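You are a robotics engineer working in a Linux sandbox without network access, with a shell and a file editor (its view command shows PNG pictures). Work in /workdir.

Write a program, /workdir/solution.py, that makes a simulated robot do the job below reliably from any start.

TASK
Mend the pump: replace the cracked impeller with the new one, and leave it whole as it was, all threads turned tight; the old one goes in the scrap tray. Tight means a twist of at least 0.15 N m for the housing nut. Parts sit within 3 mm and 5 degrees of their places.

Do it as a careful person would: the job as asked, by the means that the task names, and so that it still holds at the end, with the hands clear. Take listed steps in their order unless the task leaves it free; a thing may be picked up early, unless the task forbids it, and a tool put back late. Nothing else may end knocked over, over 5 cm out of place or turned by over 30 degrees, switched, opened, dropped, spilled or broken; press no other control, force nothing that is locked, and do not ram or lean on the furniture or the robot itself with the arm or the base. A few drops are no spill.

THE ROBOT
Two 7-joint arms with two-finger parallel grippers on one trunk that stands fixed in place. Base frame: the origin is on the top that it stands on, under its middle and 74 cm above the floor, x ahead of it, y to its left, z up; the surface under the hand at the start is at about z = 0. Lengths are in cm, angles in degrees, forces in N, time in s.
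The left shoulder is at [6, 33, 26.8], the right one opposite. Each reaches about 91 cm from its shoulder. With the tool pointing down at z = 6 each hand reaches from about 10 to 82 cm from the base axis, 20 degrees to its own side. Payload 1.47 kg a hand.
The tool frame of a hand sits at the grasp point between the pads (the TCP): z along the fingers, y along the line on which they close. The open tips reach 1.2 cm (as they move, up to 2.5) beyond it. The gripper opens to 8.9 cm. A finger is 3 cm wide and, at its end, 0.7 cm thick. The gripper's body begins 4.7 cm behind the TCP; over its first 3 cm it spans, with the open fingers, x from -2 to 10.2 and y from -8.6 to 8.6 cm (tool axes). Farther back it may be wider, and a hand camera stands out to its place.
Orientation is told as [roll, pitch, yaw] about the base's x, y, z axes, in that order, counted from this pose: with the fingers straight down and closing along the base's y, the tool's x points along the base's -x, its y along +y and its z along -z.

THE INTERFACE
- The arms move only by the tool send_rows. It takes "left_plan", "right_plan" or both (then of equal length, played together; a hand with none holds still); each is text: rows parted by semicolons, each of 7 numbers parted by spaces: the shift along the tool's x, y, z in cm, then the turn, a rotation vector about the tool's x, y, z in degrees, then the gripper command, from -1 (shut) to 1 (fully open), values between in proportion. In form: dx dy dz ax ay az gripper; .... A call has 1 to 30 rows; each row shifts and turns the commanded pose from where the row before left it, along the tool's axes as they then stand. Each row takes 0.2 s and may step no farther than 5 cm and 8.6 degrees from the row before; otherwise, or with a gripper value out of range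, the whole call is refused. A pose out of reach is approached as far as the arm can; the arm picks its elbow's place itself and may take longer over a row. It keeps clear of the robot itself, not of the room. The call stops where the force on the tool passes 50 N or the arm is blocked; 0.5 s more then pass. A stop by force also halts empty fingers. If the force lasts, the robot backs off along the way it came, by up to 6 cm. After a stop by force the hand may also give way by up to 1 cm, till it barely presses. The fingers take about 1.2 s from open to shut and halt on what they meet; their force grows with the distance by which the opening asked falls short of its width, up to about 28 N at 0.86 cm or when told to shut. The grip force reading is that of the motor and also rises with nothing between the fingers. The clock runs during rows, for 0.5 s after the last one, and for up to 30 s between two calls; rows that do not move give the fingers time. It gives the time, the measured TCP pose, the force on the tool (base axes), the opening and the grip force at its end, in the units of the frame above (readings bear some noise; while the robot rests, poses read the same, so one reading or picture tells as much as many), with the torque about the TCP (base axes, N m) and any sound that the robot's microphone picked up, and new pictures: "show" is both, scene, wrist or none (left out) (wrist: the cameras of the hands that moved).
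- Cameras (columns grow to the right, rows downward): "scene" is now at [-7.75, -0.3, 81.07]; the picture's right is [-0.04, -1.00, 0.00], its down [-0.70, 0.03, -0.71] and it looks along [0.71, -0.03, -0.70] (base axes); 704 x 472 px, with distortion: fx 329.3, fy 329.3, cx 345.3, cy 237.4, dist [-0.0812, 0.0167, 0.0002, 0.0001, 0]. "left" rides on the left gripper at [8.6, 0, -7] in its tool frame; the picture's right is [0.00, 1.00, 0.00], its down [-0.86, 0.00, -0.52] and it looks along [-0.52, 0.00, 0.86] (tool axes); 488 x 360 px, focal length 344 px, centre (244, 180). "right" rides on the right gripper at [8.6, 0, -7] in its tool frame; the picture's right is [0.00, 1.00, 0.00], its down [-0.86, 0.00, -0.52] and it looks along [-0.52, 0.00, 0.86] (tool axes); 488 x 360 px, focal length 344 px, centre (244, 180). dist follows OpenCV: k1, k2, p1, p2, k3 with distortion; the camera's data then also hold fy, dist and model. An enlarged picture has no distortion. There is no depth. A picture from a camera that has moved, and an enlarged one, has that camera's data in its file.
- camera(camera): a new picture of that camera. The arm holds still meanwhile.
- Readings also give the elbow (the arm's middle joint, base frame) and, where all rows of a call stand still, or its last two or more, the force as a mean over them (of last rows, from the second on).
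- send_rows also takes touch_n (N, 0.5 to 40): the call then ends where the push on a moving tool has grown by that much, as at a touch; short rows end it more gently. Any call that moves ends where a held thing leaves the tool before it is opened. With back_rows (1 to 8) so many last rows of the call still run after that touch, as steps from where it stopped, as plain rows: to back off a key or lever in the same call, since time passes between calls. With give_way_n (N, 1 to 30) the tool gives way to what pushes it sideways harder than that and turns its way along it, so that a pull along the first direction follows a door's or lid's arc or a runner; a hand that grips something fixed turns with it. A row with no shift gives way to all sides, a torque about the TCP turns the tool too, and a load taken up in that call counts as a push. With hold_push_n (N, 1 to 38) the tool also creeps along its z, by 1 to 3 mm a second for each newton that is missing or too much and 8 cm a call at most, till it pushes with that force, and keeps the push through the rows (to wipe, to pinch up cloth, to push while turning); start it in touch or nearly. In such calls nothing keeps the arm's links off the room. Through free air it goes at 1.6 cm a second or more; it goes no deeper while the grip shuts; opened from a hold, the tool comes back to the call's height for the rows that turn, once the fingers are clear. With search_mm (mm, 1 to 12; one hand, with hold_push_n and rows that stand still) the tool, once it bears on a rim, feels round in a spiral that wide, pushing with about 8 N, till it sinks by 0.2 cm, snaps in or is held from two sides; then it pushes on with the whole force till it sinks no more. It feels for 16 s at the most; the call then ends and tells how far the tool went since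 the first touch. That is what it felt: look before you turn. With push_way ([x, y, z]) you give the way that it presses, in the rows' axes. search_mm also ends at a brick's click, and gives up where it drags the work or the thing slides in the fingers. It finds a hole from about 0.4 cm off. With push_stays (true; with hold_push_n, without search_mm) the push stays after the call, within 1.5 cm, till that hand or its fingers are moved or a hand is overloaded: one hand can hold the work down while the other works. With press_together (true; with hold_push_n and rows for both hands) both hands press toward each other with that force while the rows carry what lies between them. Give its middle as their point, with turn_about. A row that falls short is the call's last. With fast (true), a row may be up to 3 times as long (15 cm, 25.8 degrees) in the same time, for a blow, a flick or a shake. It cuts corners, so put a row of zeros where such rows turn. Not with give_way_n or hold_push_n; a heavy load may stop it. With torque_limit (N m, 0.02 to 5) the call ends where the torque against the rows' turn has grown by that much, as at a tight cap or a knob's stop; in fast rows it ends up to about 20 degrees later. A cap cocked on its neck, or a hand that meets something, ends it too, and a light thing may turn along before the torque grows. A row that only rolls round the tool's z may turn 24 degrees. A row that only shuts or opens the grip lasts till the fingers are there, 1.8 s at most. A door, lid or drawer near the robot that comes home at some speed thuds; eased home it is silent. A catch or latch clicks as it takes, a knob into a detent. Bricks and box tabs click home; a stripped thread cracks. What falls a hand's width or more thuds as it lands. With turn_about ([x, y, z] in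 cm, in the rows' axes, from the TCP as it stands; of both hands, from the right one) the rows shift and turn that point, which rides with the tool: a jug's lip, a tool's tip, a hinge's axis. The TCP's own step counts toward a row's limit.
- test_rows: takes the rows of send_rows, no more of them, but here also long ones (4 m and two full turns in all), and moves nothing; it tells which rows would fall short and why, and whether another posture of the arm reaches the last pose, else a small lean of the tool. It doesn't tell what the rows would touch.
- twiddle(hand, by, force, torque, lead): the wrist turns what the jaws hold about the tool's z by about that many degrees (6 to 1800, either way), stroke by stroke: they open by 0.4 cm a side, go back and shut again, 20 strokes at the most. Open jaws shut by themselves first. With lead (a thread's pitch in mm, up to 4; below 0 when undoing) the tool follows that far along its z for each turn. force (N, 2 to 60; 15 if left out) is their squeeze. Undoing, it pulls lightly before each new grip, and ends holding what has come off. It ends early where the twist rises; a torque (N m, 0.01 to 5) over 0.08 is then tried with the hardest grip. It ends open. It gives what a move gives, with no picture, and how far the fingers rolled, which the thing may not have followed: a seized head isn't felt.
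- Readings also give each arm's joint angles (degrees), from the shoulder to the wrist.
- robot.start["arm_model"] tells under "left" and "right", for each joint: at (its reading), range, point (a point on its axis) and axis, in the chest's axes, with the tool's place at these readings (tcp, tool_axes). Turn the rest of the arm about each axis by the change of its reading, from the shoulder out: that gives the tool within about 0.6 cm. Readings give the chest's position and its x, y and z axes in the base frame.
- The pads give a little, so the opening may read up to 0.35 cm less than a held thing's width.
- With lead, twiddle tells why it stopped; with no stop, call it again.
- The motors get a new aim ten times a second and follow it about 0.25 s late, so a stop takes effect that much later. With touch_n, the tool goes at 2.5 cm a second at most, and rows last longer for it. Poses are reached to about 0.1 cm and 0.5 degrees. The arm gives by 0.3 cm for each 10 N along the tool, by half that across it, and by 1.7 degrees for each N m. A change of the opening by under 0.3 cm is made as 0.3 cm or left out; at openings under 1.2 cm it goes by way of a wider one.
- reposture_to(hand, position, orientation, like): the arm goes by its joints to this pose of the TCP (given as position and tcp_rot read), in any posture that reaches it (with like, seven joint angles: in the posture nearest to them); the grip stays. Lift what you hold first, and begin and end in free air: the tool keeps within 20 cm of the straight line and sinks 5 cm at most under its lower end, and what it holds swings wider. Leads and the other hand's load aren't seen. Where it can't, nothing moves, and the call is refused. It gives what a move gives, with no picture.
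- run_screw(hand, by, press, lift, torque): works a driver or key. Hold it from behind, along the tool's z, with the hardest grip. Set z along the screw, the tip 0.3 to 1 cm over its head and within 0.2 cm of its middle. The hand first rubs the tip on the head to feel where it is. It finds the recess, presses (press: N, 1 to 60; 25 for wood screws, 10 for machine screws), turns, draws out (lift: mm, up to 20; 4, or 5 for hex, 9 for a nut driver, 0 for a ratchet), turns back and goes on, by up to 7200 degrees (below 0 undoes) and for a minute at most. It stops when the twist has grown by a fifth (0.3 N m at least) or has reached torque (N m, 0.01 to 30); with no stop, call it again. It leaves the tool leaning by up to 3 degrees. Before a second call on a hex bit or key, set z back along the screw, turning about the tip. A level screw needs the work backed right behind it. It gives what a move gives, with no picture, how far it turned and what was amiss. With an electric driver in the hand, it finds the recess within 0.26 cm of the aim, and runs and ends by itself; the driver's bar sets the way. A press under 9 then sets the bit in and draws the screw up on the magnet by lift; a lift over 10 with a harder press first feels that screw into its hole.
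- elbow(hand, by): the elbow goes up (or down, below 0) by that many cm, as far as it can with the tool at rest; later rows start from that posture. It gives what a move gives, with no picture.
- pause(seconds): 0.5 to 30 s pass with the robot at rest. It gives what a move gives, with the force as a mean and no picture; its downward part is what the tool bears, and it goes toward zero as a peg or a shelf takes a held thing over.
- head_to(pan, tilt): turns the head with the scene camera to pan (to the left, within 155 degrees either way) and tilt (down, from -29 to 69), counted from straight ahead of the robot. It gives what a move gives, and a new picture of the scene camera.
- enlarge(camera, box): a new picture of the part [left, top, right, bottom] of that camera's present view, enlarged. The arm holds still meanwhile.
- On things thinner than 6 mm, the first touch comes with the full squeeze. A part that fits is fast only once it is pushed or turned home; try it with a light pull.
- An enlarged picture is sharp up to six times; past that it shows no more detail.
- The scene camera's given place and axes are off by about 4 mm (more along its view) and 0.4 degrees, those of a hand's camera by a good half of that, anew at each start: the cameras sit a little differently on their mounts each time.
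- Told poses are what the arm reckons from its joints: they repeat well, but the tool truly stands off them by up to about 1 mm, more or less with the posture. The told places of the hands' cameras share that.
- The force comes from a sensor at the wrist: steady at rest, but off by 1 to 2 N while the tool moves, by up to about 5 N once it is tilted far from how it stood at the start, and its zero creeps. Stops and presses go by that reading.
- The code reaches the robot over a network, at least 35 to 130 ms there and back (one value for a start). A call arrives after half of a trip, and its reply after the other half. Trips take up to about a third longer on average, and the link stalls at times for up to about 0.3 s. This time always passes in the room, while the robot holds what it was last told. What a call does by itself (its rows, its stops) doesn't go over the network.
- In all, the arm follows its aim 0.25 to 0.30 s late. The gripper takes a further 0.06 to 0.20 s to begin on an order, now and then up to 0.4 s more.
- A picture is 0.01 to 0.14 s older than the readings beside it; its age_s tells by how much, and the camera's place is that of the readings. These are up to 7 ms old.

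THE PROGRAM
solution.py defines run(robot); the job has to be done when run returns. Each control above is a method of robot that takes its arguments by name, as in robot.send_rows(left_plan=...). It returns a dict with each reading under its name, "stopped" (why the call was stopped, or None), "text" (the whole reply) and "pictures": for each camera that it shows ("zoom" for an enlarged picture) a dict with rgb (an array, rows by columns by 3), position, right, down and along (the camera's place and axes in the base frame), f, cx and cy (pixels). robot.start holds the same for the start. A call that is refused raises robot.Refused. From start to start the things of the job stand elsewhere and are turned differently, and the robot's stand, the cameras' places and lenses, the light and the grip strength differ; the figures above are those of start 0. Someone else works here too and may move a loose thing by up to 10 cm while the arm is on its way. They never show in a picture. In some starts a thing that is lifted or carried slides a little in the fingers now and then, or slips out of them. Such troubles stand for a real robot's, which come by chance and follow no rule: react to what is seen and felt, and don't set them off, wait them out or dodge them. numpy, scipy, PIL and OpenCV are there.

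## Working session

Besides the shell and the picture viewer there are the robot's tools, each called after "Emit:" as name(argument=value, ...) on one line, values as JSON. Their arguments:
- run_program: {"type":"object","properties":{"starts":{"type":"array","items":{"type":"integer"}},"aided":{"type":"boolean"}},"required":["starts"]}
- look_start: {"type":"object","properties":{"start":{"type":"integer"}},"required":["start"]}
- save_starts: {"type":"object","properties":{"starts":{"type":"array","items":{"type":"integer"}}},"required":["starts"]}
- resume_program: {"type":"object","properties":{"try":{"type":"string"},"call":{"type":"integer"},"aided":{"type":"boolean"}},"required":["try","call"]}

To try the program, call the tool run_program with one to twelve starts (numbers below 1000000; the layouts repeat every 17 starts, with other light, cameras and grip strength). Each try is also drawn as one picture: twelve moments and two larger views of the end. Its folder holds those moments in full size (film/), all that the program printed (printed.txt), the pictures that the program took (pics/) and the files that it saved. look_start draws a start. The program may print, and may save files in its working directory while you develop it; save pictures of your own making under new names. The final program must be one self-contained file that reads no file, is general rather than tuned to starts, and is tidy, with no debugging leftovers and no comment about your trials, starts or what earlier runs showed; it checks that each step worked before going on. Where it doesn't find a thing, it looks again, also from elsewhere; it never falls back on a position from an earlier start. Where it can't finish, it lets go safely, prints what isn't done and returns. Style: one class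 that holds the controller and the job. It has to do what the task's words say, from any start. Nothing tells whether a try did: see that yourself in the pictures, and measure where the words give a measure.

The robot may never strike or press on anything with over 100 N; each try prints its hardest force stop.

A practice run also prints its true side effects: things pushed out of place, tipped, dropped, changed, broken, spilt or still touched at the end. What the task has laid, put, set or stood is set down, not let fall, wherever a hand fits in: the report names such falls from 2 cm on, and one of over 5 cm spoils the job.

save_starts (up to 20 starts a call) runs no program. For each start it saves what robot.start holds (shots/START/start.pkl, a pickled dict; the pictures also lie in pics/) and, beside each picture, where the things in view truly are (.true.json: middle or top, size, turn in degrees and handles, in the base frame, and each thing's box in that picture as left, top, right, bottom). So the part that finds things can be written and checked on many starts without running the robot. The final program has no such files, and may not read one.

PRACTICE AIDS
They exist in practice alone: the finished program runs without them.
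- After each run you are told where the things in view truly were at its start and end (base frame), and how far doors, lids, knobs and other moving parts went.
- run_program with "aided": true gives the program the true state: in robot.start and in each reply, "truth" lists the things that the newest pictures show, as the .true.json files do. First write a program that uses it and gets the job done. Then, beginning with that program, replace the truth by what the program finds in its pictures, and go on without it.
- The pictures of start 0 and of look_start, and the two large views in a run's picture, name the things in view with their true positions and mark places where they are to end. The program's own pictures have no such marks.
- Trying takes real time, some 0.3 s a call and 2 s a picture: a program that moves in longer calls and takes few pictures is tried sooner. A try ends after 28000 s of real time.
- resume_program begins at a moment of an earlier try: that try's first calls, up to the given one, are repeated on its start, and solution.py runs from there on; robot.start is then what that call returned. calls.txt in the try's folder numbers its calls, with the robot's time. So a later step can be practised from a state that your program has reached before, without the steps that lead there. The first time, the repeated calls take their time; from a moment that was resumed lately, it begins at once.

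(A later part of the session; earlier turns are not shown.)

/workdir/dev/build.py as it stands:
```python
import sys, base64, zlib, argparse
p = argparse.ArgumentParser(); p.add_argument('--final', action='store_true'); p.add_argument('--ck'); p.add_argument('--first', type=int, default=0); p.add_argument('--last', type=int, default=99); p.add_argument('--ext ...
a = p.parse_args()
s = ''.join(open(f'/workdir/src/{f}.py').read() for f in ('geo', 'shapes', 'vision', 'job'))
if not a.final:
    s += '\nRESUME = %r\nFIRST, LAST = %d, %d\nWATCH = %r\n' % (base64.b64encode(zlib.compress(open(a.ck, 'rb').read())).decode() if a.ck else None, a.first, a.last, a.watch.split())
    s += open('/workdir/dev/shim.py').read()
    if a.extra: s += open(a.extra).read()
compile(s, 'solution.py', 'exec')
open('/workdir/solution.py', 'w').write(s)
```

Emit:
run_program(starts=[147,149,150,151,152,153,154,155], aided=true)

```text
start 147: the program ran to its end; ended at 774 s after 514 calls; force stops 0; side effects: none; picture: runs/038_start147/film.png
truly, at the start (base frame, cm): impeller middle [69.4, 13.9, 1.6], turned 109.0 degrees; pump housing middle [60.0, -2.2, 9.9], turned -180.0 degrees; housing nut middle [60.0, -5.6, 11.5], turned -180.0 degrees; housing nut middle [64.0, 1.3, 11.5], turned -180.0 degrees; housing nut middle [56.0, 1.3, 11.5], turned -180.0 degrees; scrap tray top [81.5, -9.0, 1.3], turned 180.0 degrees; striped t-shirt middle [47.0, -31.8, 3.9], its own corners (two of the hem, then the upper outer ends) [[46.5, -39.9, 0.6], [44.7, -32.3, 0.5], [56.8, -30.2, 0.5], [39.7, -37.9, 0.7]], the middle of its top edge [52.3, -22.8, 0.5], 17% lying open; white washing basket middle [48.0, -32.7, 4.5], turned 180.0 degrees; water pump body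 middle [60.0, -1.0, 6.4], turned 180.0 degrees; water pump kit board middle [60.0, -3.0, 0.5], turned 180.0 degrees
truly, at the end (base frame, cm): impeller middle [60.0, -1.0, 8.6], turned 0.0 degrees; pump housing middle [42.6, -14.0, 3.3], turned -150.0 degrees; housing nut middle [46.0, -1.0, 1.9], turned -29.0 degrees; housing nut middle [60.0, -13.0, 1.9], turned -34.0 degrees; housing nut middle [68.0, -13.0, 1.9], turned -124.0 degrees; scrap tray top [81.5, -9.0, 1.3], turned 180.0 degrees; water pump body middle [60.0, -1.0, 6.4], turned -180.0 degrees; water pump kit board middle [60.0, -3.0, 0.5], turned 180.0 degrees; scrap tray middle [81.5, -9.0, 2.3], turned 180.0 degrees; striped t-shirt middle [47.0, -31.8, 3.9], its own corners (two of the hem, then the upper outer ends) [[46.5, -39.9, 0.6], [44.7, -32.3, 0.5], [56.8, -30.2, 0.5], [39.7, -37.9, 0.7]], the middle of its top edge [52.3, -22.8, 0.5], 17% lying open; white washing basket middle [48.0, -32.7, 4.5], turned 180.0 degrees; water pump leaflet middle [88.0, -31.6, 13.3], turned -178.0 degrees
To put the old impeller in the scrap tray: the old impeller slipped out of the fingers.
To fit the new impeller: the new impeller slipped out of the fingers.
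end 774.0

start 149: the program ran to its end; ended at 792 s after 532 calls; force stops 0; side effects: none; picture: runs/038_start149/film.png
truly, at the start (base frame, cm): impeller middle [12.7, 6.5, 1.1], turned -49.0 degrees; pump housing middle [32.2, -10.0, 9.9], turned -90.0 degrees; housing nut middle [35.6, -10.0, 11.5], turned -90.0 degrees; housing nut middle [28.7, -6.0, 11.5], turned -90.0 degrees; housing nut middle [28.7, -14.0, 11.5], turned -90.0 degrees; scrap tray top [39.0, 11.5, 1.3], turned -90.0 degrees; scrap tray middle [39.0, 11.5, 2.3], turned -90.0 degrees; water pump leaflet middle [59.6, 23.7, 13.3], turned -90.0 degrees; water pump body middle [31.0, -10.0, 6.4], turned -90.0 degrees; water pump kit board middle [33.0, -10.0, 0.5], turned -90.0 degrees; striped t-shirt middle [61.9, -23.0, 3.9], its own corners (two of the hem, then the upper outer ends) [[69.9, -23.4, 0.6], [62.3, -25.3, 0.5], [60.2, -13.2, 0.5], [67.9, -30.3, 0.7]], the middle of its top edge [52.8, -17.7, 0.5], 17% lying open; white washing basket middle [62.7, -22.0, 4.5], turned -90.0 degrees
truly, at the end (base frame, cm): impeller middle [31.1, -10.2, 8.6], turned 90.0 degrees; pump housing middle [25.1, 8.9, 3.3], turned -90.0 degrees; housing nut middle [44.1, -11.0, 1.9], turned 55.0 degrees; housing nut middle [44.1, -3.0, 1.9], turned -94.0 degrees; housing nut middle [32.1, -25.1, 1.9], turned -65.0 degrees; cracked impeller middle [39.1, 11.5, 2.4], turned -28.0 degrees; scrap tray top [39.1, 11.6, 1.3], turned -90.0 degrees; water pump body middle [31.1, -10.1, 6.4], turned -90.0 degrees; water pump kit board middle [33.0, -10.0, 0.5], turned -90.0 degrees; scrap tray middle [39.1, 11.6, 2.3], turned -90.0 degrees; striped t-shirt middle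 [61.9, -23.0, 3.9], its own corners (two of the hem, then the upper outer ends) [[69.9, -23.4, 0.6], [62.3, -25.3, 0.5], [60.2, -13.2, 0.5], [67.9, -30.3, 0.7]], the middle of its top edge [52.8, -17.7, 0.5], 17% lying open; white washing basket middle [62.7, -22.0, 4.5], turned -90.0 degrees; water pump leaflet middle [59.6, 23.7, 13.3], turned -90.0 degrees
To put the old impeller in the scrap tray: the old impeller slipped out of the fingers.
To put the old impeller in the scrap tray: the left hand did not get through.
To put the old impeller in the scrap tray: the old impeller slipped out of the fingers.
To fit the new impeller: the new impeller slipped out of the fingers.
end 791.9

start 150: the program ran to its end; ended at 1328 s after 833 calls; force stops 0; side effects: seapump worn was dropped, not set down; picture: runs/038_start150/film.png
truly, at the start (base frame, cm): impeller middle [9.4, 0.4, 1.1], turned 82.0 degrees; pump housing middle [27.2, -10.0, 9.9], turned -90.0 degrees; housing nut middle [30.6, -10.0, 11.5], turned -90.0 degrees; housing nut middle [23.7, -6.0, 11.5], turned -90.0 degrees; housing nut middle [23.7, -14.0, 11.5], turned -90.0 degrees; scrap tray top [29.9, 8.5, 1.3], turned 57.0 degrees; scrap tray middle [29.9, 8.5, 2.3], turned 57.0 degrees; water pump leaflet middle [55.5, 20.2, 13.3], turned -88.0 degrees; water pump body middle [26.0, -10.0, 6.4], turned -90.0 degrees; water pump kit board middle [28.0, -10.0, 0.5], turned -90.0 degrees; striped t-shirt middle [56.9, -23.0, 3.9], its own corners (two of the hem, then the upper outer ends) [[64.9, -23.4, 0.6], [57.3, -25.3, 0.5], [55.2, -13.2, 0.5], [62.9, -30.3, 0.7]], the middle of its top edge [47.8, -17.7, 0.5], 17% lying open; white washing basket middle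 [57.7, -22.0, 4.5], turned -90.0 degrees
truly, at the end (base frame, cm): impeller middle [-2.1, 24.2, 2.4], turned -8.0 degrees; pump housing middle [35.2, -27.0, 3.3], turned -90.0 degrees; housing nut middle [38.1, -11.0, 1.9], turned -77.0 degrees; housing nut middle [26.0, -25.1, 1.9], turned -68.0 degrees; housing nut middle [38.0, -19.0, 1.9], turned 85.0 degrees; cracked impeller middle [29.8, 4.4, 2.4], turned -94.0 degrees; scrap tray top [29.8, 8.3, 1.3], turned 56.0 degrees
To put the old impeller in the scrap tray: the old impeller slipped out of the fingers.
To put the old impeller in the scrap tray: the old impeller was missed by the fingers.
To put the old impeller in the scrap tray: the old impeller was missed by the fingers.
To put the old impeller in the scrap tray: the old impeller was missed by the fingers.
To fit the new impeller: the new impeller slipped out of the fingers.
To fit the new impeller: the new impeller is not in sight.
To fit the new impeller: the new impeller is not in sight.
To fit the new impeller: the new impeller is not in sight.
To fit the new impeller: the new impeller is not in sight.
To fit the new impeller: the new impeller is not in sight.
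To fit the new impeller: the new impeller is not in sight.
To fit the new impeller: the new impeller is not in sight.
To fit the new impeller: the new impeller is not in sight.
To fit the new impeller: the new impeller is not in sight.
To fit the new impeller: the new impeller is not in sight.
To fit the new impeller: the new impeller is not in sight.
GAVE UP 6
end 1327.8

start 151: the program ran to its end; ended at 1042 s after 591 calls; force stops 0; side effects: none; picture: runs/038_start151/film.png
truly, at the start (base frame, cm): impeller middle [74.8, 12.5, 1.9], turned -73.0 degrees; pump housing middle [60.0, -2.2, 9.9], turned -180.0 degrees; housing nut middle [60.0, -5.6, 11.5], turned -180.0 degrees; housing nut middle [64.0, 1.3, 11.5], turned -180.0 degrees; housing nut middle [56.0, 1.3, 11.5], turned -180.0 degrees; scrap tray top [81.5, -9.0, 1.3], turned 180.0 degrees; water pump body middle [60.0, -1.0, 6.4], turned 180.0 degrees; water pump kit board middle [60.0, -3.0, 0.5], turned 180.0 degrees; striped t-shirt middle [47.0, -31.8, 3.9], its own corners (two of the hem, then the upper outer ends) [[46.5, -39.9, 0.6], [44.7, -32.3, 0.5], [56.8, -30.2, 0.5], [39.7, -37.9, 0.7]], the middle of its top edge [52.3, -22.8, 0.5], 17% lying open; white washing basket middle [48.0, -32.7, 4.5], turned 180.0 degrees
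truly, at the end (base frame, cm): impeller middle [59.9, -1.1, 8.6], turned -45.0 degrees; pump housing middle [40.1, -12.1, 3.3], turned 180.0 degrees; housing nut middle [45.9, -1.1, 1.9], turned 1.0 degrees; housing nut middle [54.0, -12.9, 1.9], turned -44.0 degrees; housing nut middle [68.0, -13.0, 1.9], turned -124.0 degrees; water pump body middle [59.8, -1.1, 6.4], turned 180.0 degrees; water pump kit board middle [60.0, -3.0, 0.5], turned 180.0 degrees; scrap tray middle [81.5, -9.0, 2.3], turned 180.0 degrees; striped t-shirt middle [47.0, -31.8, 3.9], its own corners (two of the hem, then the upper outer ends) [[46.5, -39.9, 0.6], [44.7, -32.3, 0.5], [56.8, -30.2, 0.5], [39.7, -37.9, 0.7]], the middle of its top edge [52.3, -22.8, 0.5], 17% lying open; white washing basket middle [48.0, -32.7, 4.5], turned 180.0 degrees; water pump leaflet middle [87.7, -30.8, 13.3], turned -178.0 degrees
To take off the housing: the housing slipped out of the fingers.
To take off the housing: the housing slipped out of the fingers.
To take off the housing: the housing slipped out of the fingers.
To take off the housing: the housing is not where it was seen.
To put the old impeller in the scrap tray: the old impeller slipped out of the fingers.
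To fit the new impeller: the new impeller slipped out of the fingers.
end 1041.8

start 152: the program ran to its end; ended at 675 s after 456 calls; force stops 0; side effects: none; picture: runs/038_start152/film.png
truly, at the start (base frame, cm): impeller middle [22.3, -1.0, 2.0], turned 17.0 degrees; pump housing middle [27.2, -15.0, 9.9], turned -90.0 degrees; housing nut middle [30.6, -15.0, 11.5], turned -90.0 degrees; housing nut middle [23.7, -11.0, 11.5], turned -90.0 degrees; housing nut middle [23.7, -19.0, 11.5], turned -90.0 degrees; scrap tray top [34.0, 6.5, 1.3], turned -90.0 degrees; water pump leaflet middle [54.8, 13.0, 13.3], turned -89.0 degrees; striped t-shirt middle [56.9, -28.0, 3.9], its own corners (two of the hem, then the upper outer ends) [[64.9, -28.4, 0.6], [57.3, -30.3, 0.5], [55.2, -18.2, 0.5], [62.9, -35.3, 0.7]], the middle of its top edge [47.8, -22.7, 0.5], 17% lying open; white washing basket middle [57.7, -27.0, 4.5], turned -90.0 degrees; scrap tray middle [34.0, 6.5, 2.3], turned -90.0 degrees; water pump body middle [26.0, -15.0, 6.4], turned -90.0 degrees; water pump kit board middle [28.0, -15.0, 0.5], turned -90.0 degrees
truly, at the end (base frame, cm): impeller middle [26.0, -15.1, 8.6], turned 45.0 degrees; pump housing middle [21.2, 8.9, 3.3], turned -90.0 degrees; housing nut middle [38.0, -23.0, 1.9], turned 84.0 degrees; housing nut middle [32.0, -29.0, 1.9], turned 54.0 degrees; cracked impeller middle [34.1, 6.4, 2.4], turned 179.0 degrees; scrap tray top [34.0, 6.5, 1.3], turned -90.0 degrees; water pump body middle [26.0, -15.1, 6.4], turned -90.0 degrees; water pump kit board middle [28.0, -15.0, 0.5], turned -90.0 degrees; scrap tray middle [34.0, 6.5, 2.3], turned -90.0 degrees; striped t-shirt middle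 [56.9, -28.0, 3.9], its own corners (two of the hem, then the upper outer ends) [[64.9, -28.4, 0.6], [57.3, -30.3, 0.5], [55.2, -18.2, 0.5], [62.9, -35.3, 0.7]], the middle of its top edge [47.8, -22.7, 0.5], 17% lying open; white washing basket middle [57.7, -27.0, 4.5], turned -90.0 degrees; water pump leaflet middle [54.8, 13.0, 13.3], turned -89.0 degrees
To put the old impeller in the scrap tray: the old impeller slipped out of the fingers.
To fit the new impeller: the new impeller slipped out of the fingers.
end 675.3

start 153: the program ran to its end; ended at 814 s after 536 calls; force stops 0; side effects: none; picture: runs/038_start153/film.png
truly, at the start (base frame, cm): impeller middle [75.0, 12.6, 1.9], turned -99.0 degrees; pump housing middle [60.0, -2.2, 9.9], turned -180.0 degrees; housing nut middle [60.0, -5.6, 11.5], turned -180.0 degrees; housing nut middle [64.0, 1.3, 11.5], turned -180.0 degrees; housing nut middle [56.0, 1.3, 11.5], turned -180.0 degrees; scrap tray top [81.5, -9.0, 1.3], turned 180.0 degrees; striped t-shirt middle [47.0, -31.8, 3.9], its own corners (two of the hem, then the upper outer ends) [[46.5, -39.9, 0.6], [44.7, -32.3, 0.5], [56.8, -30.2, 0.5], [39.7, -37.9, 0.7]], the middle of its top edge [52.3, -22.8, 0.5], 17% lying open; white washing basket middle [48.0, -32.7, 4.5], turned 180.0 degrees; water pump body middle [60.0, -1.0, 6.4], turned 180.0 degrees; water pump kit board middle [60.0, -3.0, 0.5], turned 180.0 degrees
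truly, at the end (base frame, cm): impeller middle [60.1, -1.0, 8.6], turned 135.0 degrees; pump housing middle [40.0, -12.1, 3.3], turned 180.0 degrees; housing nut middle [46.0, -1.0, 1.9], turned -3.0 degrees; housing nut middle [52.1, -13.0, 1.9], turned -65.0 degrees; water pump body middle [60.1, -1.0, 6.4], turned -180.0 degrees; water pump kit board middle [60.0, -3.0, 0.5], turned 180.0 degrees; scrap tray middle [81.5, -9.0, 2.3], turned -180.0 degrees; striped t-shirt middle [47.0, -31.8, 3.9], its own corners (two of the hem, then the upper outer ends) [[46.5, -39.9, 0.6], [44.7, -32.3, 0.5], [56.8, -30.2, 0.5], [39.7, -37.9, 0.7]], the middle of its top edge [52.3, -22.8, 0.5], 17% lying open; white washing basket middle [48.0, -32.7, 4.5], turned 180.0 degrees; water pump leaflet middle [94.1, -29.6, 13.3], turned 179.0 degrees
truly, parts that move: lighter button slides from 0 (shut) to 3 (open) mm: -0 at the start, -0 to -0 on the way, -0 at the end
To take off the housing: the housing slipped out of the fingers.
To put the old impeller in the scrap tray: the old impeller slipped out of the fingers.
To fit the new impeller: the new impeller slipped out of the fingers.
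end 813.9

start 154: the program ran to its end; ended at 744 s after 510 calls; force stops 0; side effects: none; picture: runs/038_start154/film.png
truly, at the start (base frame, cm): impeller middle [73.8, 11.4, 2.0], turned 71.0 degrees; pump housing middle [60.0, -2.2, 9.9], turned -180.0 degrees; housing nut middle [60.0, -5.6, 11.5], turned -180.0 degrees; housing nut middle [64.0, 1.3, 11.5], turned -180.0 degrees; housing nut middle [56.0, 1.3, 11.5], turned -180.0 degrees; scrap tray top [81.5, -9.0, 1.3], turned -180.0 degrees; water pump body middle [60.0, -1.0, 6.4], turned -180.0 degrees; striped t-shirt middle [47.0, -31.8, 3.9], its own corners (two of the hem, then the upper outer ends) [[46.5, -39.9, 0.6], [44.7, -32.3, 0.5], [56.8, -30.2, 0.5], [39.7, -37.9, 0.7]], the middle of its top edge [52.3, -22.8, 0.5], 17% lying open; water pump kit board middle [60.0, -3.0, 0.5], turned -180.0 degrees; white washing basket middle [48.0, -32.7, 4.5], turned 180.0 degrees
truly, at the end (base frame, cm): impeller middle [60.1, -0.9, 8.6], turned 0.0 degrees; pump housing middle [40.0, -12.1, 3.3], turned -180.0 degrees; housing nut middle [46.1, -1.0, 1.9], turned -3.0 degrees; housing nut middle [66.1, -13.0, 1.9], turned -125.0 degrees; housing nut middle [52.0, -12.9, 1.9], turned -75.0 degrees; cracked impeller middle [81.7, -8.9, 2.4], turned -30.0 degrees; water pump body middle [60.1, -1.0, 6.4], turned -180.0 degrees; water pump kit board middle [60.0, -3.0, 0.5], turned -180.0 degrees; scrap tray middle [81.5, -9.0, 2.3], turned -180.0 degrees; striped t-shirt middle [47.0, -31.8, 3.9], its own corners (two of the hem, then the upper outer ends) [[46.5, -39.9, 0.6], [44.7, -32.3, 0.5], [56.8, -30.2, 0.5], [39.7, -37.9, 0.7]], the middle of its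 top edge [52.3, -22.8, 0.5], 17% lying open; white washing basket middle [48.0, -32.7, 4.5], turned 180.0 degrees; water pump leaflet middle [90.3, -31.1, 13.3], turned -179.0 degrees
To put the old impeller in the scrap tray: the old impeller slipped out of the fingers.
To fit the new impeller: the new impeller slipped out of the fingers.
end 743.7

start 155: the program ran to its end; ended at 632 s after 421 calls; force stops 0; side effects: none; picture: runs/038_start155/film.png
truly, at the start (base frame, cm): impeller middle [7.3, 13.4, 1.1], turned 111.0 degrees; pump housing middle [27.2, 0.0, 9.9], turned -90.0 degrees; housing nut middle [30.6, 0.0, 11.5], turned -90.0 degrees; housing nut middle [23.7, 4.0, 11.5], turned -90.0 degrees; housing nut middle [23.7, -4.0, 11.5], turned -90.0 degrees; scrap tray top [34.0, 21.5, 1.3], turned -90.0 degrees; water pump leaflet middle [56.7, 26.2, 13.3], turned -89.0 degrees; scrap tray middle [34.0, 21.5, 2.3], turned -90.0 degrees; water pump body middle [26.0, 0.0, 6.4], turned -90.0 degrees; striped t-shirt middle [56.8, -13.0, 3.9], its own corners (two of the hem, then the upper outer ends) [[64.9, -13.5, 0.6], [57.3, -15.3, 0.5], [55.2, -3.2, 0.5], [62.9, -20.3, 0.7]], the middle of its top edge [47.8, -7.7, 0.5], 17% lying open; water pump kit board middle [28.0, 0.0, 0.5], turned -90.0 degrees; white washing basket middle [57.7, -12.0, 4.5], turned -90.0 degrees
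truly, at the end (base frame, cm): impeller middle [26.0, 0.0, 8.6], turned 90.0 degrees; pump housing middle [39.0, -22.5, 3.3], turned -60.0 degrees; housing nut middle [22.0, 15.1, 1.9], turned -78.0 degrees; housing nut middle [30.1, -15.0, 1.9], turned -69.0 degrees; cracked impeller middle [34.0, 21.4, 2.4], turned 150.0 degrees; scrap tray top [34.0, 21.5, 1.3], turned -90.0 degrees; water pump body middle [26.0, 0.0, 6.4], turned -90.0 degrees; water pump kit board middle [28.0, 0.0, 0.5], turned -90.0 degrees; scrap tray middle [34.0, 21.5, 2.3], turned -90.0 degrees; striped t-shirt middle [56.8, -13.0, 3.9], its own corners (two of the hem, then the upper outer ends) [[64.9, -13.5, 0.6], [57.3, -15.3, 0.5], [55.2, -3.2, 0.5], [62.9, -20.3, 0.7]], the middle of its top edge [47.8, -7.7, 0.5], 17% lying open; white washing basket middle [57.7, -12.0, 4.5], turned -90.0 degrees; water pump leaflet middle [56.7, 26.2, 13.3], turned -89.0 degrees
To put the old impeller in the scrap tray: the old impeller slipped out of the fingers.
To fit the new impeller: the new impeller slipped out of the fingers.
end 631.6
```

```bash
cd /workdir && cp -r src /tmp/src_v6 && python3 dev/build.py
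```

```text
(no output)
```

Emit:
run_program(starts=[300,301,302,303,304,305,306,307,308,309,310,311])

```text
start 300: the program ran to its end; ended at 1230 s after 869 calls; force stops 0; side effects: none; picture: runs/039_start300/film.png
truly, at the start (base frame, cm): impeller middle [69.4, 13.9, 1.6], turned 109.0 degrees; pump housing middle [60.0, -2.2, 9.9], turned -180.0 degrees; housing nut middle [60.0, -5.6, 11.5], turned -180.0 degrees; housing nut middle [64.0, 1.3, 11.5], turned -180.0 degrees; housing nut middle [56.0, 1.3, 11.5], turned -180.0 degrees; scrap tray top [81.5, -9.0, 1.3], turned 180.0 degrees; water pump body middle [60.0, -1.0, 6.4], turned 180.0 degrees; water pump kit board middle [60.0, -3.0, 0.5], turned 180.0 degrees; striped t-shirt middle [47.0, -31.8, 3.9], its own corners (two of the hem, then the upper outer ends) [[46.5, -39.9, 0.6], [44.7, -32.3, 0.5], [56.8, -30.2, 0.5], [39.7, -37.9, 0.7]], the middle of its top edge [52.3, -22.8, 0.5], 17% lying open; white washing basket middle [48.0, -32.7, 4.5], turned 180.0 degrees
truly, at the end (base frame, cm): impeller middle [60.0, -1.1, 8.6], turned -90.0 degrees; pump housing middle [60.0, -2.3, 9.9], turned 180.0 degrees; housing nut middle [60.0, -5.7, 11.5], turned -142.0 degrees; housing nut middle [64.0, 1.2, 11.5], turned 175.0 degrees; housing nut middle [56.0, 1.2, 11.5], turned -163.0 degrees; cracked impeller middle [82.0, -9.1, 2.4], turned 111.0 degrees; scrap tray top [81.5, -9.0, 1.3], turned 180.0 degrees; blue enamel mug middle [33.4, -79.8, 16.0], turned -30.0 degrees; red enamel mug middle [15.5, -81.6, 16.0], turned -160.0 degrees; striped t-shirt middle [47.0, -31.8, 3.9], its own corners (two of the hem, then the upper outer ends) [[46.5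, -39.9, 0.6], [44.7, -32.3, 0.5], [56.8, -30.2, 0.5], [39.7, -37.9, 0.7]], the middle of its top edge [52.3, -22.8, 0.5], 17% lying open; white washing basket middle [48.0, -32.7, 4.5], turned 180.0 degrees
end 1230.0

start 301: the program ran to its end; ended at 1130 s after 810 calls; force stops 0; side effects: none; picture: runs/039_start301/film.png
truly, at the start (base frame, cm): impeller middle [26.6, 11.8, 2.0], turned -128.0 degrees; pump housing middle [32.2, -5.0, 9.9], turned -90.0 degrees; housing nut middle [35.6, -5.0, 11.5], turned -90.0 degrees; housing nut middle [28.7, -1.0, 11.5], turned -90.0 degrees; housing nut middle [28.7, -9.0, 11.5], turned -90.0 degrees; scrap tray top [39.0, 16.5, 1.3], turned -90.0 degrees; scrap tray middle [39.0, 16.5, 2.3], turned -90.0 degrees; water pump body middle [31.0, -5.0, 6.4], turned -90.0 degrees; striped t-shirt middle [61.9, -18.0, 3.9], its own corners (two of the hem, then the upper outer ends) [[69.9, -18.4, 0.6], [62.3, -20.3, 0.5], [60.2, -8.2, 0.5], [67.9, -25.3, 0.7]], the middle of its top edge [52.8, -12.7, 0.5], 17% lying open; water pump kit board middle [33.0, -5.0, 0.5], turned -90.0 degrees; white washing basket middle [62.7, -17.0, 4.5], turned -90.0 degrees; water pump leaflet middle [60.9, 22.1, 13.3], turned -92.0 degrees
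truly, at the end (base frame, cm): pump housing middle [32.1, -5.1, 9.9], turned -90.0 degrees; housing nut middle [35.5, -5.1, 11.5], turned -82.0 degrees; housing nut middle [28.6, -1.1, 11.5], turned -89.0 degrees; housing nut middle [28.6, -9.1, 11.5], turned -91.0 degrees; cracked impeller middle [39.2, 16.7, 2.4], turned -30.0 degrees; scrap tray top [39.0, 16.5, 1.3], turned -90.0 degrees
end 1129.6

start 302: the program ran to its end; ended at 1186 s after 805 calls; force stops 0; side effects: none; picture: runs/039_start302/film.png
truly, at the start (base frame, cm): impeller middle [12.7, 6.5, 1.1], turned -49.0 degrees; pump housing middle [32.2, -10.0, 9.9], turned -90.0 degrees; housing nut middle [35.6, -10.0, 11.5], turned -90.0 degrees; housing nut middle [28.7, -6.0, 11.5], turned -90.0 degrees; housing nut middle [28.7, -14.0, 11.5], turned -90.0 degrees; scrap tray top [39.0, 11.5, 1.3], turned -90.0 degrees; scrap tray middle [39.0, 11.5, 2.3], turned -90.0 degrees; water pump body middle [31.0, -10.0, 6.4], turned -90.0 degrees; water pump leaflet middle [59.6, 23.7, 13.3], turned -90.0 degrees; water pump kit board middle [33.0, -10.0, 0.5], turned -90.0 degrees; striped t-shirt middle [61.9, -23.0, 3.9], its own corners (two of the hem, then the upper outer ends) [[69.9, -23.4, 0.6], [62.3, -25.3, 0.5], [60.2, -13.2, 0.5], [67.9, -30.3, 0.7]], the middle of its top edge [52.8, -17.7, 0.5], 17% lying open; white washing basket middle [62.7, -22.0, 4.5], turned -90.0 degrees
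truly, at the end (base frame, cm): pump housing middle [32.4, -9.9, 9.9], turned -90.0 degrees; housing nut middle [35.8, -9.9, 11.5], turned -89.0 degrees; housing nut middle [28.9, -5.9, 11.5], turned -82.0 degrees; housing nut middle [28.9, -13.9, 11.5], turned -87.0 degrees; cracked impeller middle [39.1, 11.4, 2.4], turned -120.0 degrees; scrap tray top [39.1, 11.5, 1.3], turned -90.0 degrees
end 1186.2

start 303: the program ran to its end; ended at 1228 s after 851 calls; force stops 0; side effects: none; picture: runs/039_start303/film.png
truly, at the start (base frame, cm): impeller middle [9.4, 0.4, 1.1], turned 82.0 degrees; pump housing middle [27.2, -10.0, 9.9], turned -90.0 degrees; housing nut middle [30.6, -10.0, 11.5], turned -90.0 degrees; housing nut middle [23.7, -6.0, 11.5], turned -90.0 degrees; housing nut middle [23.7, -14.0, 11.5], turned -90.0 degrees; scrap tray top [29.9, 8.5, 1.3], turned 57.0 degrees; scrap tray middle [29.9, 8.5, 2.3], turned 57.0 degrees; water pump leaflet middle [55.5, 20.2, 13.3], turned -88.0 degrees; water pump body middle [26.0, -10.0, 6.4], turned -90.0 degrees; water pump kit board middle [28.0, -10.0, 0.5], turned -90.0 degrees; striped t-shirt middle [56.9, -23.0, 3.9], its own corners (two of the hem, then the upper outer ends) [[64.9, -23.4, 0.6], [57.3, -25.3, 0.5], [55.2, -13.2, 0.5], [62.9, -30.3, 0.7]], the middle of its top edge [47.8, -17.7, 0.5], 17% lying open; white washing basket middle [57.7, -22.0, 4.5], turned -90.0 degrees
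truly, at the end (base frame, cm): impeller middle [26.1, -10.0, 8.6], turned 90.0 degrees; pump housing middle [27.3, -10.1, 9.9], turned -90.0 degrees; housing nut middle [30.6, -10.0, 11.5], turned -11.0 degrees; housing nut middle [23.8, -6.0, 11.5], turned -80.0 degrees; housing nut middle [23.7, -14.0, 11.5], turned 25.0 degrees; cracked impeller middle [30.1, 8.5, 2.4], turned -151.0 degrees; scrap tray top [29.9, 8.5, 1.3], turned 57.0 degrees
To run the first nut down: the first nut slipped out of the fingers.
end 1228.0

start 304: the program ran to its end; ended at 1220 s after 872 calls; force stops 0; side effects: none; picture: runs/039_start304/film.png
truly, at the start (base frame, cm): impeller middle [74.8, 12.5, 1.9], turned -73.0 degrees; pump housing middle [60.0, -2.2, 9.9], turned -180.0 degrees; housing nut middle [60.0, -5.6, 11.5], turned -180.0 degrees; housing nut middle [64.0, 1.3, 11.5], turned -180.0 degrees; housing nut middle [56.0, 1.3, 11.5], turned -180.0 degrees; scrap tray top [81.5, -9.0, 1.3], turned 180.0 degrees; striped t-shirt middle [47.0, -31.8, 3.9], its own corners (two of the hem, then the upper outer ends) [[46.5, -39.9, 0.6], [44.7, -32.3, 0.5], [56.8, -30.2, 0.5], [39.7, -37.9, 0.7]], the middle of its top edge [52.3, -22.8, 0.5], 17% lying open; white washing basket middle [48.0, -32.7, 4.5], turned 180.0 degrees; water pump body middle [60.0, -1.0, 6.4], turned 180.0 degrees; water pump kit board middle [60.0, -3.0, 0.5], turned 180.0 degrees
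truly, at the end (base frame, cm): impeller middle [60.3, -0.8, 8.6], turned -90.0 degrees; pump housing middle [60.3, -2.0, 9.9], turned -180.0 degrees; housing nut middle [60.3, -5.4, 11.5], turned -143.0 degrees; housing nut middle [64.2, 1.5, 11.5], turned -47.0 degrees; housing nut middle [56.3, 1.4, 11.5], turned 178.0 degrees; cracked impeller middle [82.1, -8.8, 2.4], turned 119.0 degrees; scrap tray top [81.6, -8.9, 1.3], turned 180.0 degrees; blue enamel mug middle [33.4, -79.8, 16.0], turned -30.0 degrees; red enamel mug middle [15.5, -81.6, 16.0], turned -160.0 degrees; egg middle [55.0, -77.0, 14.1], turned 20.0 degrees; long gas lighter middle [-3.3, -75.0, 13.2], turned 0.0 degrees; striped t-shirt middle [47.0, -31.8, 3.9], its own corners (two of the hem, then the upper outer ends) [[46.5, -39.9, 0.6], [44.7, -32.3, 0.5], [56.8, -30.2, 0.5], [39.7, -37.9, 0.7]], the middle of its top edge [52.3, -22.8, 0.5], 17% lying open; white washing basket middle [48.0, -32.7, 4.5], turned 180.0 degrees
end 1219.9

start 305: the program ran to its end; ended at 2540 s after 1695 calls; force stops 0; side effects: none; picture: runs/039_start305/film.png
truly, at the start (base frame, cm): impeller middle [22.3, -1.0, 2.0], turned 17.0 degrees; pump housing middle [27.2, -15.0, 9.9], turned -90.0 degrees; housing nut middle [30.6, -15.0, 11.5], turned -90.0 degrees; housing nut middle [23.7, -11.0, 11.5], turned -90.0 degrees; housing nut middle [23.7, -19.0, 11.5], turned -90.0 degrees; scrap tray top [34.0, 6.5, 1.3], turned -90.0 degrees; water pump leaflet middle [54.8, 12.9, 13.3], turned -89.0 degrees; scrap tray middle [34.0, 6.5, 2.3], turned -90.0 degrees; striped t-shirt middle [56.8, -28.0, 3.9], its own corners (two of the hem, then the upper outer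 ends) [[64.9, -28.5, 0.6], [57.3, -30.3, 0.5], [55.2, -18.2, 0.5], [62.9, -35.3, 0.7]], the middle of its top edge [47.8, -22.7, 0.5], 17% lying open; water pump body middle [26.0, -15.0, 6.4], turned -90.0 degrees; white washing basket middle [57.7, -27.0, 4.5], turned -90.0 degrees; water pump kit board middle [28.0, -15.0, 0.5], turned -90.0 degrees
truly, at the end (base frame, cm): pump housing middle [27.1, -15.3, 9.9], turned -89.0 degrees; housing nut middle [16.0, -1.0, 1.9], turned -35.0 degrees; housing nut middle [37.9, -23.2, 1.9], turned 56.0 degrees; housing nut middle [32.1, -29.1, 1.9], turned 55.0 degrees; cracked impeller middle [33.8, 6.3, 2.4], turned -120.0 degrees; scrap tray middle [34.0, 6.4, 2.3], turned -90.0 degrees; water pump body middle [25.9, -15.2, 6.4], turned -90.0 degrees; water pump kit board middle [28.0, -15.1, 0.5], turned -90.0 degrees; water pump leaflet middle [54.8, 12.9, 13.3], turned -89.0 degrees
To fit the new impeller: the new impeller is not where it was seen.
To run the first nut down: the first nut slipped out of the fingers.
To run the first nut down: the first nut does not come squarely into the hand.
To run the first nut down: the first nut slipped out of the fingers.
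To run the first nut down: the first nut was missed by the fingers.
To run the first nut down: the first nut does not come squarely into the hand.
To run the first nut down: the first nut does not come squarely into the hand.
To run the first nut down: the first nut does not come squarely into the hand.
To run the first nut down: the first nut does not come squarely into the hand.
To run the first nut down: the first nut does not come squarely into the hand.
To run the first nut down: the first nut does not come squarely into the hand.
To run the first nut down: the first nut does not come squarely into the hand.
To run the first nut down: the first nut does not come squarely into the hand.
GAVE UP 8
end 2540.4

start 306: the program ran to its end; ended at 1284 s after 888 calls; force stops 0; side effects: none; picture: runs/039_start306/film.png
truly, at the start (base frame, cm): impeller middle [75.0, 12.6, 1.9], turned -99.0 degrees; pump housing middle [60.0, -2.2, 9.9], turned -180.0 degrees; housing nut middle [60.0, -5.6, 11.5], turned -180.0 degrees; housing nut middle [64.0, 1.3, 11.5], turned -180.0 degrees; housing nut middle [56.0, 1.3, 11.5], turned -180.0 degrees; scrap tray top [81.5, -9.0, 1.3], turned 180.0 degrees; striped t-shirt middle [47.0, -31.8, 3.9], its own corners (two of the hem, then the upper outer ends) [[46.5, -39.9, 0.6], [44.7, -32.3, 0.5], [56.8, -30.2, 0.5], [39.7, -37.9, 0.7]], the middle of its top edge [52.3, -22.8, 0.5], 17% lying open; white washing basket middle [48.0, -32.7, 4.5], turned 180.0 degrees; water pump body middle [60.0, -1.0, 6.4], turned 180.0 degrees; water pump kit board middle [60.0, -3.0, 0.5], turned 180.0 degrees
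truly, at the end (base frame, cm): impeller middle [60.1, -1.0, 8.6], turned 135.0 degrees; pump housing middle [60.1, -2.1, 9.9], turned -180.0 degrees; housing nut middle [60.1, -5.6, 11.5], turned -143.0 degrees; housing nut middle [64.0, 1.3, 11.5], turned -49.0 degrees; housing nut middle [56.1, 1.3, 11.5], turned -18.0 degrees; cracked impeller middle [82.0, -8.8, 2.4], turned 118.0 degrees; scrap tray top [81.5, -9.0, 1.3], turned 180.0 degrees; striped t-shirt middle [47.0, -31.8, 3.9], its own corners (two of the hem, then the upper outer ends) [[46.5, -39.9, 0.6], [44.7, -32.3, 0.5], [56.8, -30.2, 0.5], [39.7, -37.9, 0.7]], the middle of its top edge [52.3, -22.8, 0.5], 17% lying open; white washing basket middle [48.0, -32.7, 4.5], turned 180.0 degrees
end 1283.7

start 307: the program ran to its end; ended at 1242 s after 877 calls; force stops 0; side effects: none; picture: runs/039_start307/film.png
truly, at the start (base frame, cm): impeller middle [73.8, 11.4, 2.0], turned 71.0 degrees; pump housing middle [60.0, -2.2, 9.9], turned -180.0 degrees; housing nut middle [60.0, -5.6, 11.5], turned -180.0 degrees; housing nut middle [64.0, 1.3, 11.5], turned -180.0 degrees; housing nut middle [56.0, 1.3, 11.5], turned -180.0 degrees; scrap tray top [81.5, -9.0, 1.3], turned -180.0 degrees; striped t-shirt middle [47.0, -31.8, 3.9], its own corners (two of the hem, then the upper outer ends) [[46.5, -39.9, 0.6], [44.7, -32.3, 0.5], [56.8, -30.2, 0.5], [39.7, -37.9, 0.7]], the middle of its top edge [52.3, -22.8, 0.5], 17% lying open; white washing basket middle [48.0, -32.7, 4.5], turned 180.0 degrees; water pump body middle [60.0, -1.0, 6.4], turned -180.0 degrees; water pump kit board middle [60.0, -3.0, 0.5], turned -180.0 degrees
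truly, at the end (base frame, cm): impeller middle [60.1, -1.1, 8.6], turned -91.0 degrees; pump housing middle [60.1, -2.3, 9.9], turned 180.0 degrees; housing nut middle [60.0, -5.7, 11.5], turned -143.0 degrees; housing nut middle [64.1, 1.2, 11.5], turned -175.0 degrees; housing nut middle [56.1, 1.2, 11.5], turned -84.0 degrees; cracked impeller middle [82.1, -8.8, 2.4], turned 119.0 degrees; scrap tray top [81.6, -9.0, 1.3], turned 180.0 degrees; blue enamel mug middle [33.4, -79.8, 16.0], turned -30.0 degrees; red enamel mug middle [15.5, -81.6, 16.0], turned -160.0 degrees; striped t-shirt middle [47.0, -31.8, 3.9], its own corners (two of the hem, then the upper outer ends) [[46.5, -39.9, 0.6], [44.7, -32.3, 0.5], [56.8, -30.2, 0.5], [39.7, -37.9, 0.7]], the middle of its top edge [52.3, -22.8, 0.5], 17% lying open; long gas lighter middle [-3.3, -75.0, 13.2], turned 0.0 degrees; white washing basket middle [48.0, -32.7, 4.5], turned 180.0 degrees
To fit the new impeller: the new impeller was missed by the fingers.
end 1241.8

start 308: the program ran to its end; ended at 1719 s after 1192 calls; force stops 0; side effects: none; picture: runs/039_start308/film.png
truly, at the start (base frame, cm): impeller middle [7.3, 13.4, 1.1], turned 111.0 degrees; pump housing middle [27.2, 0.0, 9.9], turned -90.0 degrees; housing nut middle [30.6, 0.0, 11.5], turned -90.0 degrees; housing nut middle [23.7, 4.0, 11.5], turned -90.0 degrees; housing nut middle [23.7, -4.0, 11.5], turned -90.0 degrees; scrap tray top [34.0, 21.5, 1.3], turned -90.0 degrees; water pump leaflet middle [56.6, 26.2, 13.3], turned -89.0 degrees; scrap tray middle [34.0, 21.5, 2.3], turned -90.0 degrees; water pump body middle [26.0, 0.0, 6.4], turned -90.0 degrees; striped t-shirt middle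 [56.8, -13.0, 3.9], its own corners (two of the hem, then the upper outer ends) [[64.9, -13.4, 0.6], [57.3, -15.3, 0.5], [55.2, -3.2, 0.5], [62.9, -20.3, 0.7]], the middle of its top edge [47.8, -7.7, 0.5], 17% lying open; water pump kit board middle [28.0, 0.0, 0.5], turned -90.0 degrees; white washing basket middle [57.7, -12.0, 4.5], turned -90.0 degrees
truly, at the end (base frame, cm): pump housing middle [27.4, 0.1, 9.9], turned -90.0 degrees; housing nut middle [30.8, 0.1, 11.5], turned 33.0 degrees; housing nut middle [23.9, 4.1, 11.5], turned 138.0 degrees; housing nut middle [23.9, -3.9, 11.5], turned -45.0 degrees; cracked impeller middle [34.0, 21.7, 2.4], turned -29.0 degrees; scrap tray top [34.0, 21.5, 1.3], turned -90.0 degrees
To take off the first nut: the first nut slipped out of the fingers.
To run the first nut down: the first nut does not come squarely into the hand.
To run the first nut down: the first nut does not come squarely into the hand.
To run the second nut down: the second nut slipped out of the fingers.
end 1718.5

start 309: the program ran to its end; ended at 1199 s after 852 calls; force stops 0; side effects: none; picture: runs/039_start309/film.png
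truly, at the start (base frame, cm): impeller middle [18.7, -7.6, 2.0], turned 93.0 degrees; pump housing middle [27.2, -20.0, 9.9], turned -90.0 degrees; housing nut middle [30.6, -20.0, 11.5], turned -90.0 degrees; housing nut middle [23.7, -16.0, 11.5], turned -90.0 degrees; housing nut middle [23.7, -24.0, 11.5], turned -90.0 degrees; scrap tray top [30.8, -2.4, 1.3], turned 5.0 degrees; scrap tray middle [30.8, -2.4, 2.3], turned 5.0 degrees; water pump leaflet middle [55.2, 7.9, 13.3], turned -91.0 degrees; water pump body middle [26.0, -20.0, 6.4], turned -90.0 degrees; water pump kit board middle [28.0, -20.0, 0.5], turned -90.0 degrees; striped t-shirt middle [56.8, -33.0, 3.9], its own corners (two of the hem, then the upper outer ends) [[64.9, -33.5, 0.6], [57.3, -35.3, 0.5], [55.2, -23.2, 0.5], [62.9, -40.3, 0.7]], the middle of its top edge [47.8, -27.7, 0.5], 17% lying open; white washing basket middle [57.7, -32.0, 4.5], turned -90.0 degrees
truly, at the end (base frame, cm): pump housing middle [27.3, -20.1, 9.9], turned -90.0 degrees; housing nut middle [30.7, -20.0, 11.5], turned -99.0 degrees; housing nut middle [23.8, -16.1, 11.5], turned -8.0 degrees; housing nut middle [23.8, -24.0, 11.5], turned 54.0 degrees; cracked impeller middle [30.4, -2.4, 2.4], turned -150.0 degrees; scrap tray top [30.8, -2.4, 1.3], turned 5.0 degrees
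To fit the new impeller: the new impeller was missed by the fingers.
end 1199.3

start 310: the program ran to its end; ended at 1912 s after 1242 calls; force stops 0; side effects: none; picture: runs/039_start310/film.png
truly, at the start (base frame, cm): impeller middle [75.5, 13.1, 1.7], turned -140.0 degrees; pump housing middle [60.0, -2.2, 9.9], turned -180.0 degrees; housing nut middle [60.0, -5.6, 11.5], turned -180.0 degrees; housing nut middle [64.0, 1.3, 11.5], turned -180.0 degrees; housing nut middle [56.0, 1.3, 11.5], turned -180.0 degrees; scrap tray top [81.5, -9.0, 1.3], turned 180.0 degrees; striped t-shirt middle [47.0, -31.8, 3.9], its own corners (two of the hem, then the upper outer ends) [[46.5, -39.9, 0.6], [44.7, -32.3, 0.5], [56.8, -30.2, 0.5], [39.7, -37.9, 0.7]], the middle of its top edge [52.3, -22.8, 0.5], 17% lying open; white washing basket middle [48.0, -32.7, 4.5], turned 180.0 degrees; water pump body middle [60.0, -1.0, 6.4], turned 180.0 degrees
truly, at the end (base frame, cm): impeller middle [59.9, -1.0, 8.6], turned -45.0 degrees; pump housing middle [59.9, -2.1, 9.9], turned 180.0 degrees; housing nut middle [59.9, -5.6, 11.5], turned -137.0 degrees; housing nut middle [63.9, 1.3, 11.5], turned -157.0 degrees; housing nut middle [55.9, 1.3, 11.5], turned 168.0 degrees; cracked impeller middle [81.8, -8.9, 2.4], turned 106.0 degrees; scrap tray top [81.5, -9.0, 1.3], turned -180.0 degrees; blue enamel mug middle [33.4, -79.8, 16.0], turned -30.0 degrees; red enamel mug middle [15.5, -81.6, 16.0], turned -160.0 degrees; egg middle [55.0, -77.0, 14.1], turned 20.0 degrees; striped t-shirt middle [47.0, -31.8, 3.9], its own corners (two of the hem, then the upper outer ends) [[46.5, -39.9, 0.6], [44.7, -32.3, 0.5], [56.8, -30.2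, 0.5], [39.7, -37.9, 0.7]], the middle of its top edge [52.3, -22.8, 0.5], 17% lying open; white washing basket middle [48.0, -32.7, 4.5], turned 180.0 degrees
To put the old impeller in the scrap tray: the tray is not in sight.
To put the old impeller in the scrap tray: the tray is not in sight.
To put the old impeller in the scrap tray: the tray is not in sight.
To put the old impeller in the scrap tray: the tray is not in sight.
To put the old impeller in the scrap tray: the tray is not in sight.
end 1912.0

start 311: the program ran to its end; ended at 2550 s after 1752 calls; force stops 0; side effects: none; picture: runs/039_start311/film.png
truly, at the start (base frame, cm): impeller middle [15.3, 15.0, 1.1], turned 175.0 degrees; pump housing middle [32.2, 0.0, 9.9], turned -90.0 degrees; housing nut middle [35.6, 0.0, 11.5], turned -90.0 degrees; housing nut middle [28.7, 4.0, 11.5], turned -90.0 degrees; housing nut middle [28.7, -4.0, 11.5], turned -90.0 degrees; scrap tray top [39.0, 21.5, 1.3], turned -90.0 degrees; scrap tray middle [39.0, 21.5, 2.3], turned -90.0 degrees; water pump leaflet middle [60.8, 32.1, 13.3], turned -89.0 degrees; water pump body middle [31.0, 0.0, 6.4], turned -90.0 degrees; water pump kit board middle [33.0, 0.0, 0.5], turned -90.0 degrees; striped t-shirt middle [61.8, -13.0, 3.9], its own corners (two of the hem, then the upper outer ends) [[69.9, -13.5, 0.6], [62.3, -15.3, 0.5], [60.2, -3.2, 0.5], [67.9, -20.3, 0.7]], the middle of its top edge [52.8, -7.7, 0.5], 17% lying open; white washing basket middle [62.7, -12.0, 4.5], turned -90.0 degrees
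truly, at the end (base frame, cm): pump housing middle [32.3, 0.0, 9.9], turned -90.0 degrees; housing nut middle [35.7, 0.0, 11.5], turned -128.0 degrees; housing nut middle [28.8, 4.0, 11.5], turned 104.0 degrees; housing nut middle [28.7, -4.0, 11.5], turned 104.0 degrees; cracked impeller middle [39.0, 21.6, 2.4], turned -120.0 degrees; scrap tray top [39.0, 21.5, 1.3], turned -90.0 degrees
To run the first nut down: the first nut is not where it was seen.
To screw the third nut tight: the third nut is not in sight.
To screw the third nut tight: the third nut is not in sight.
To screw the third nut tight: the third nut is not in sight.
To screw the third nut tight: the third nut is not in sight.
end 2549.8
```

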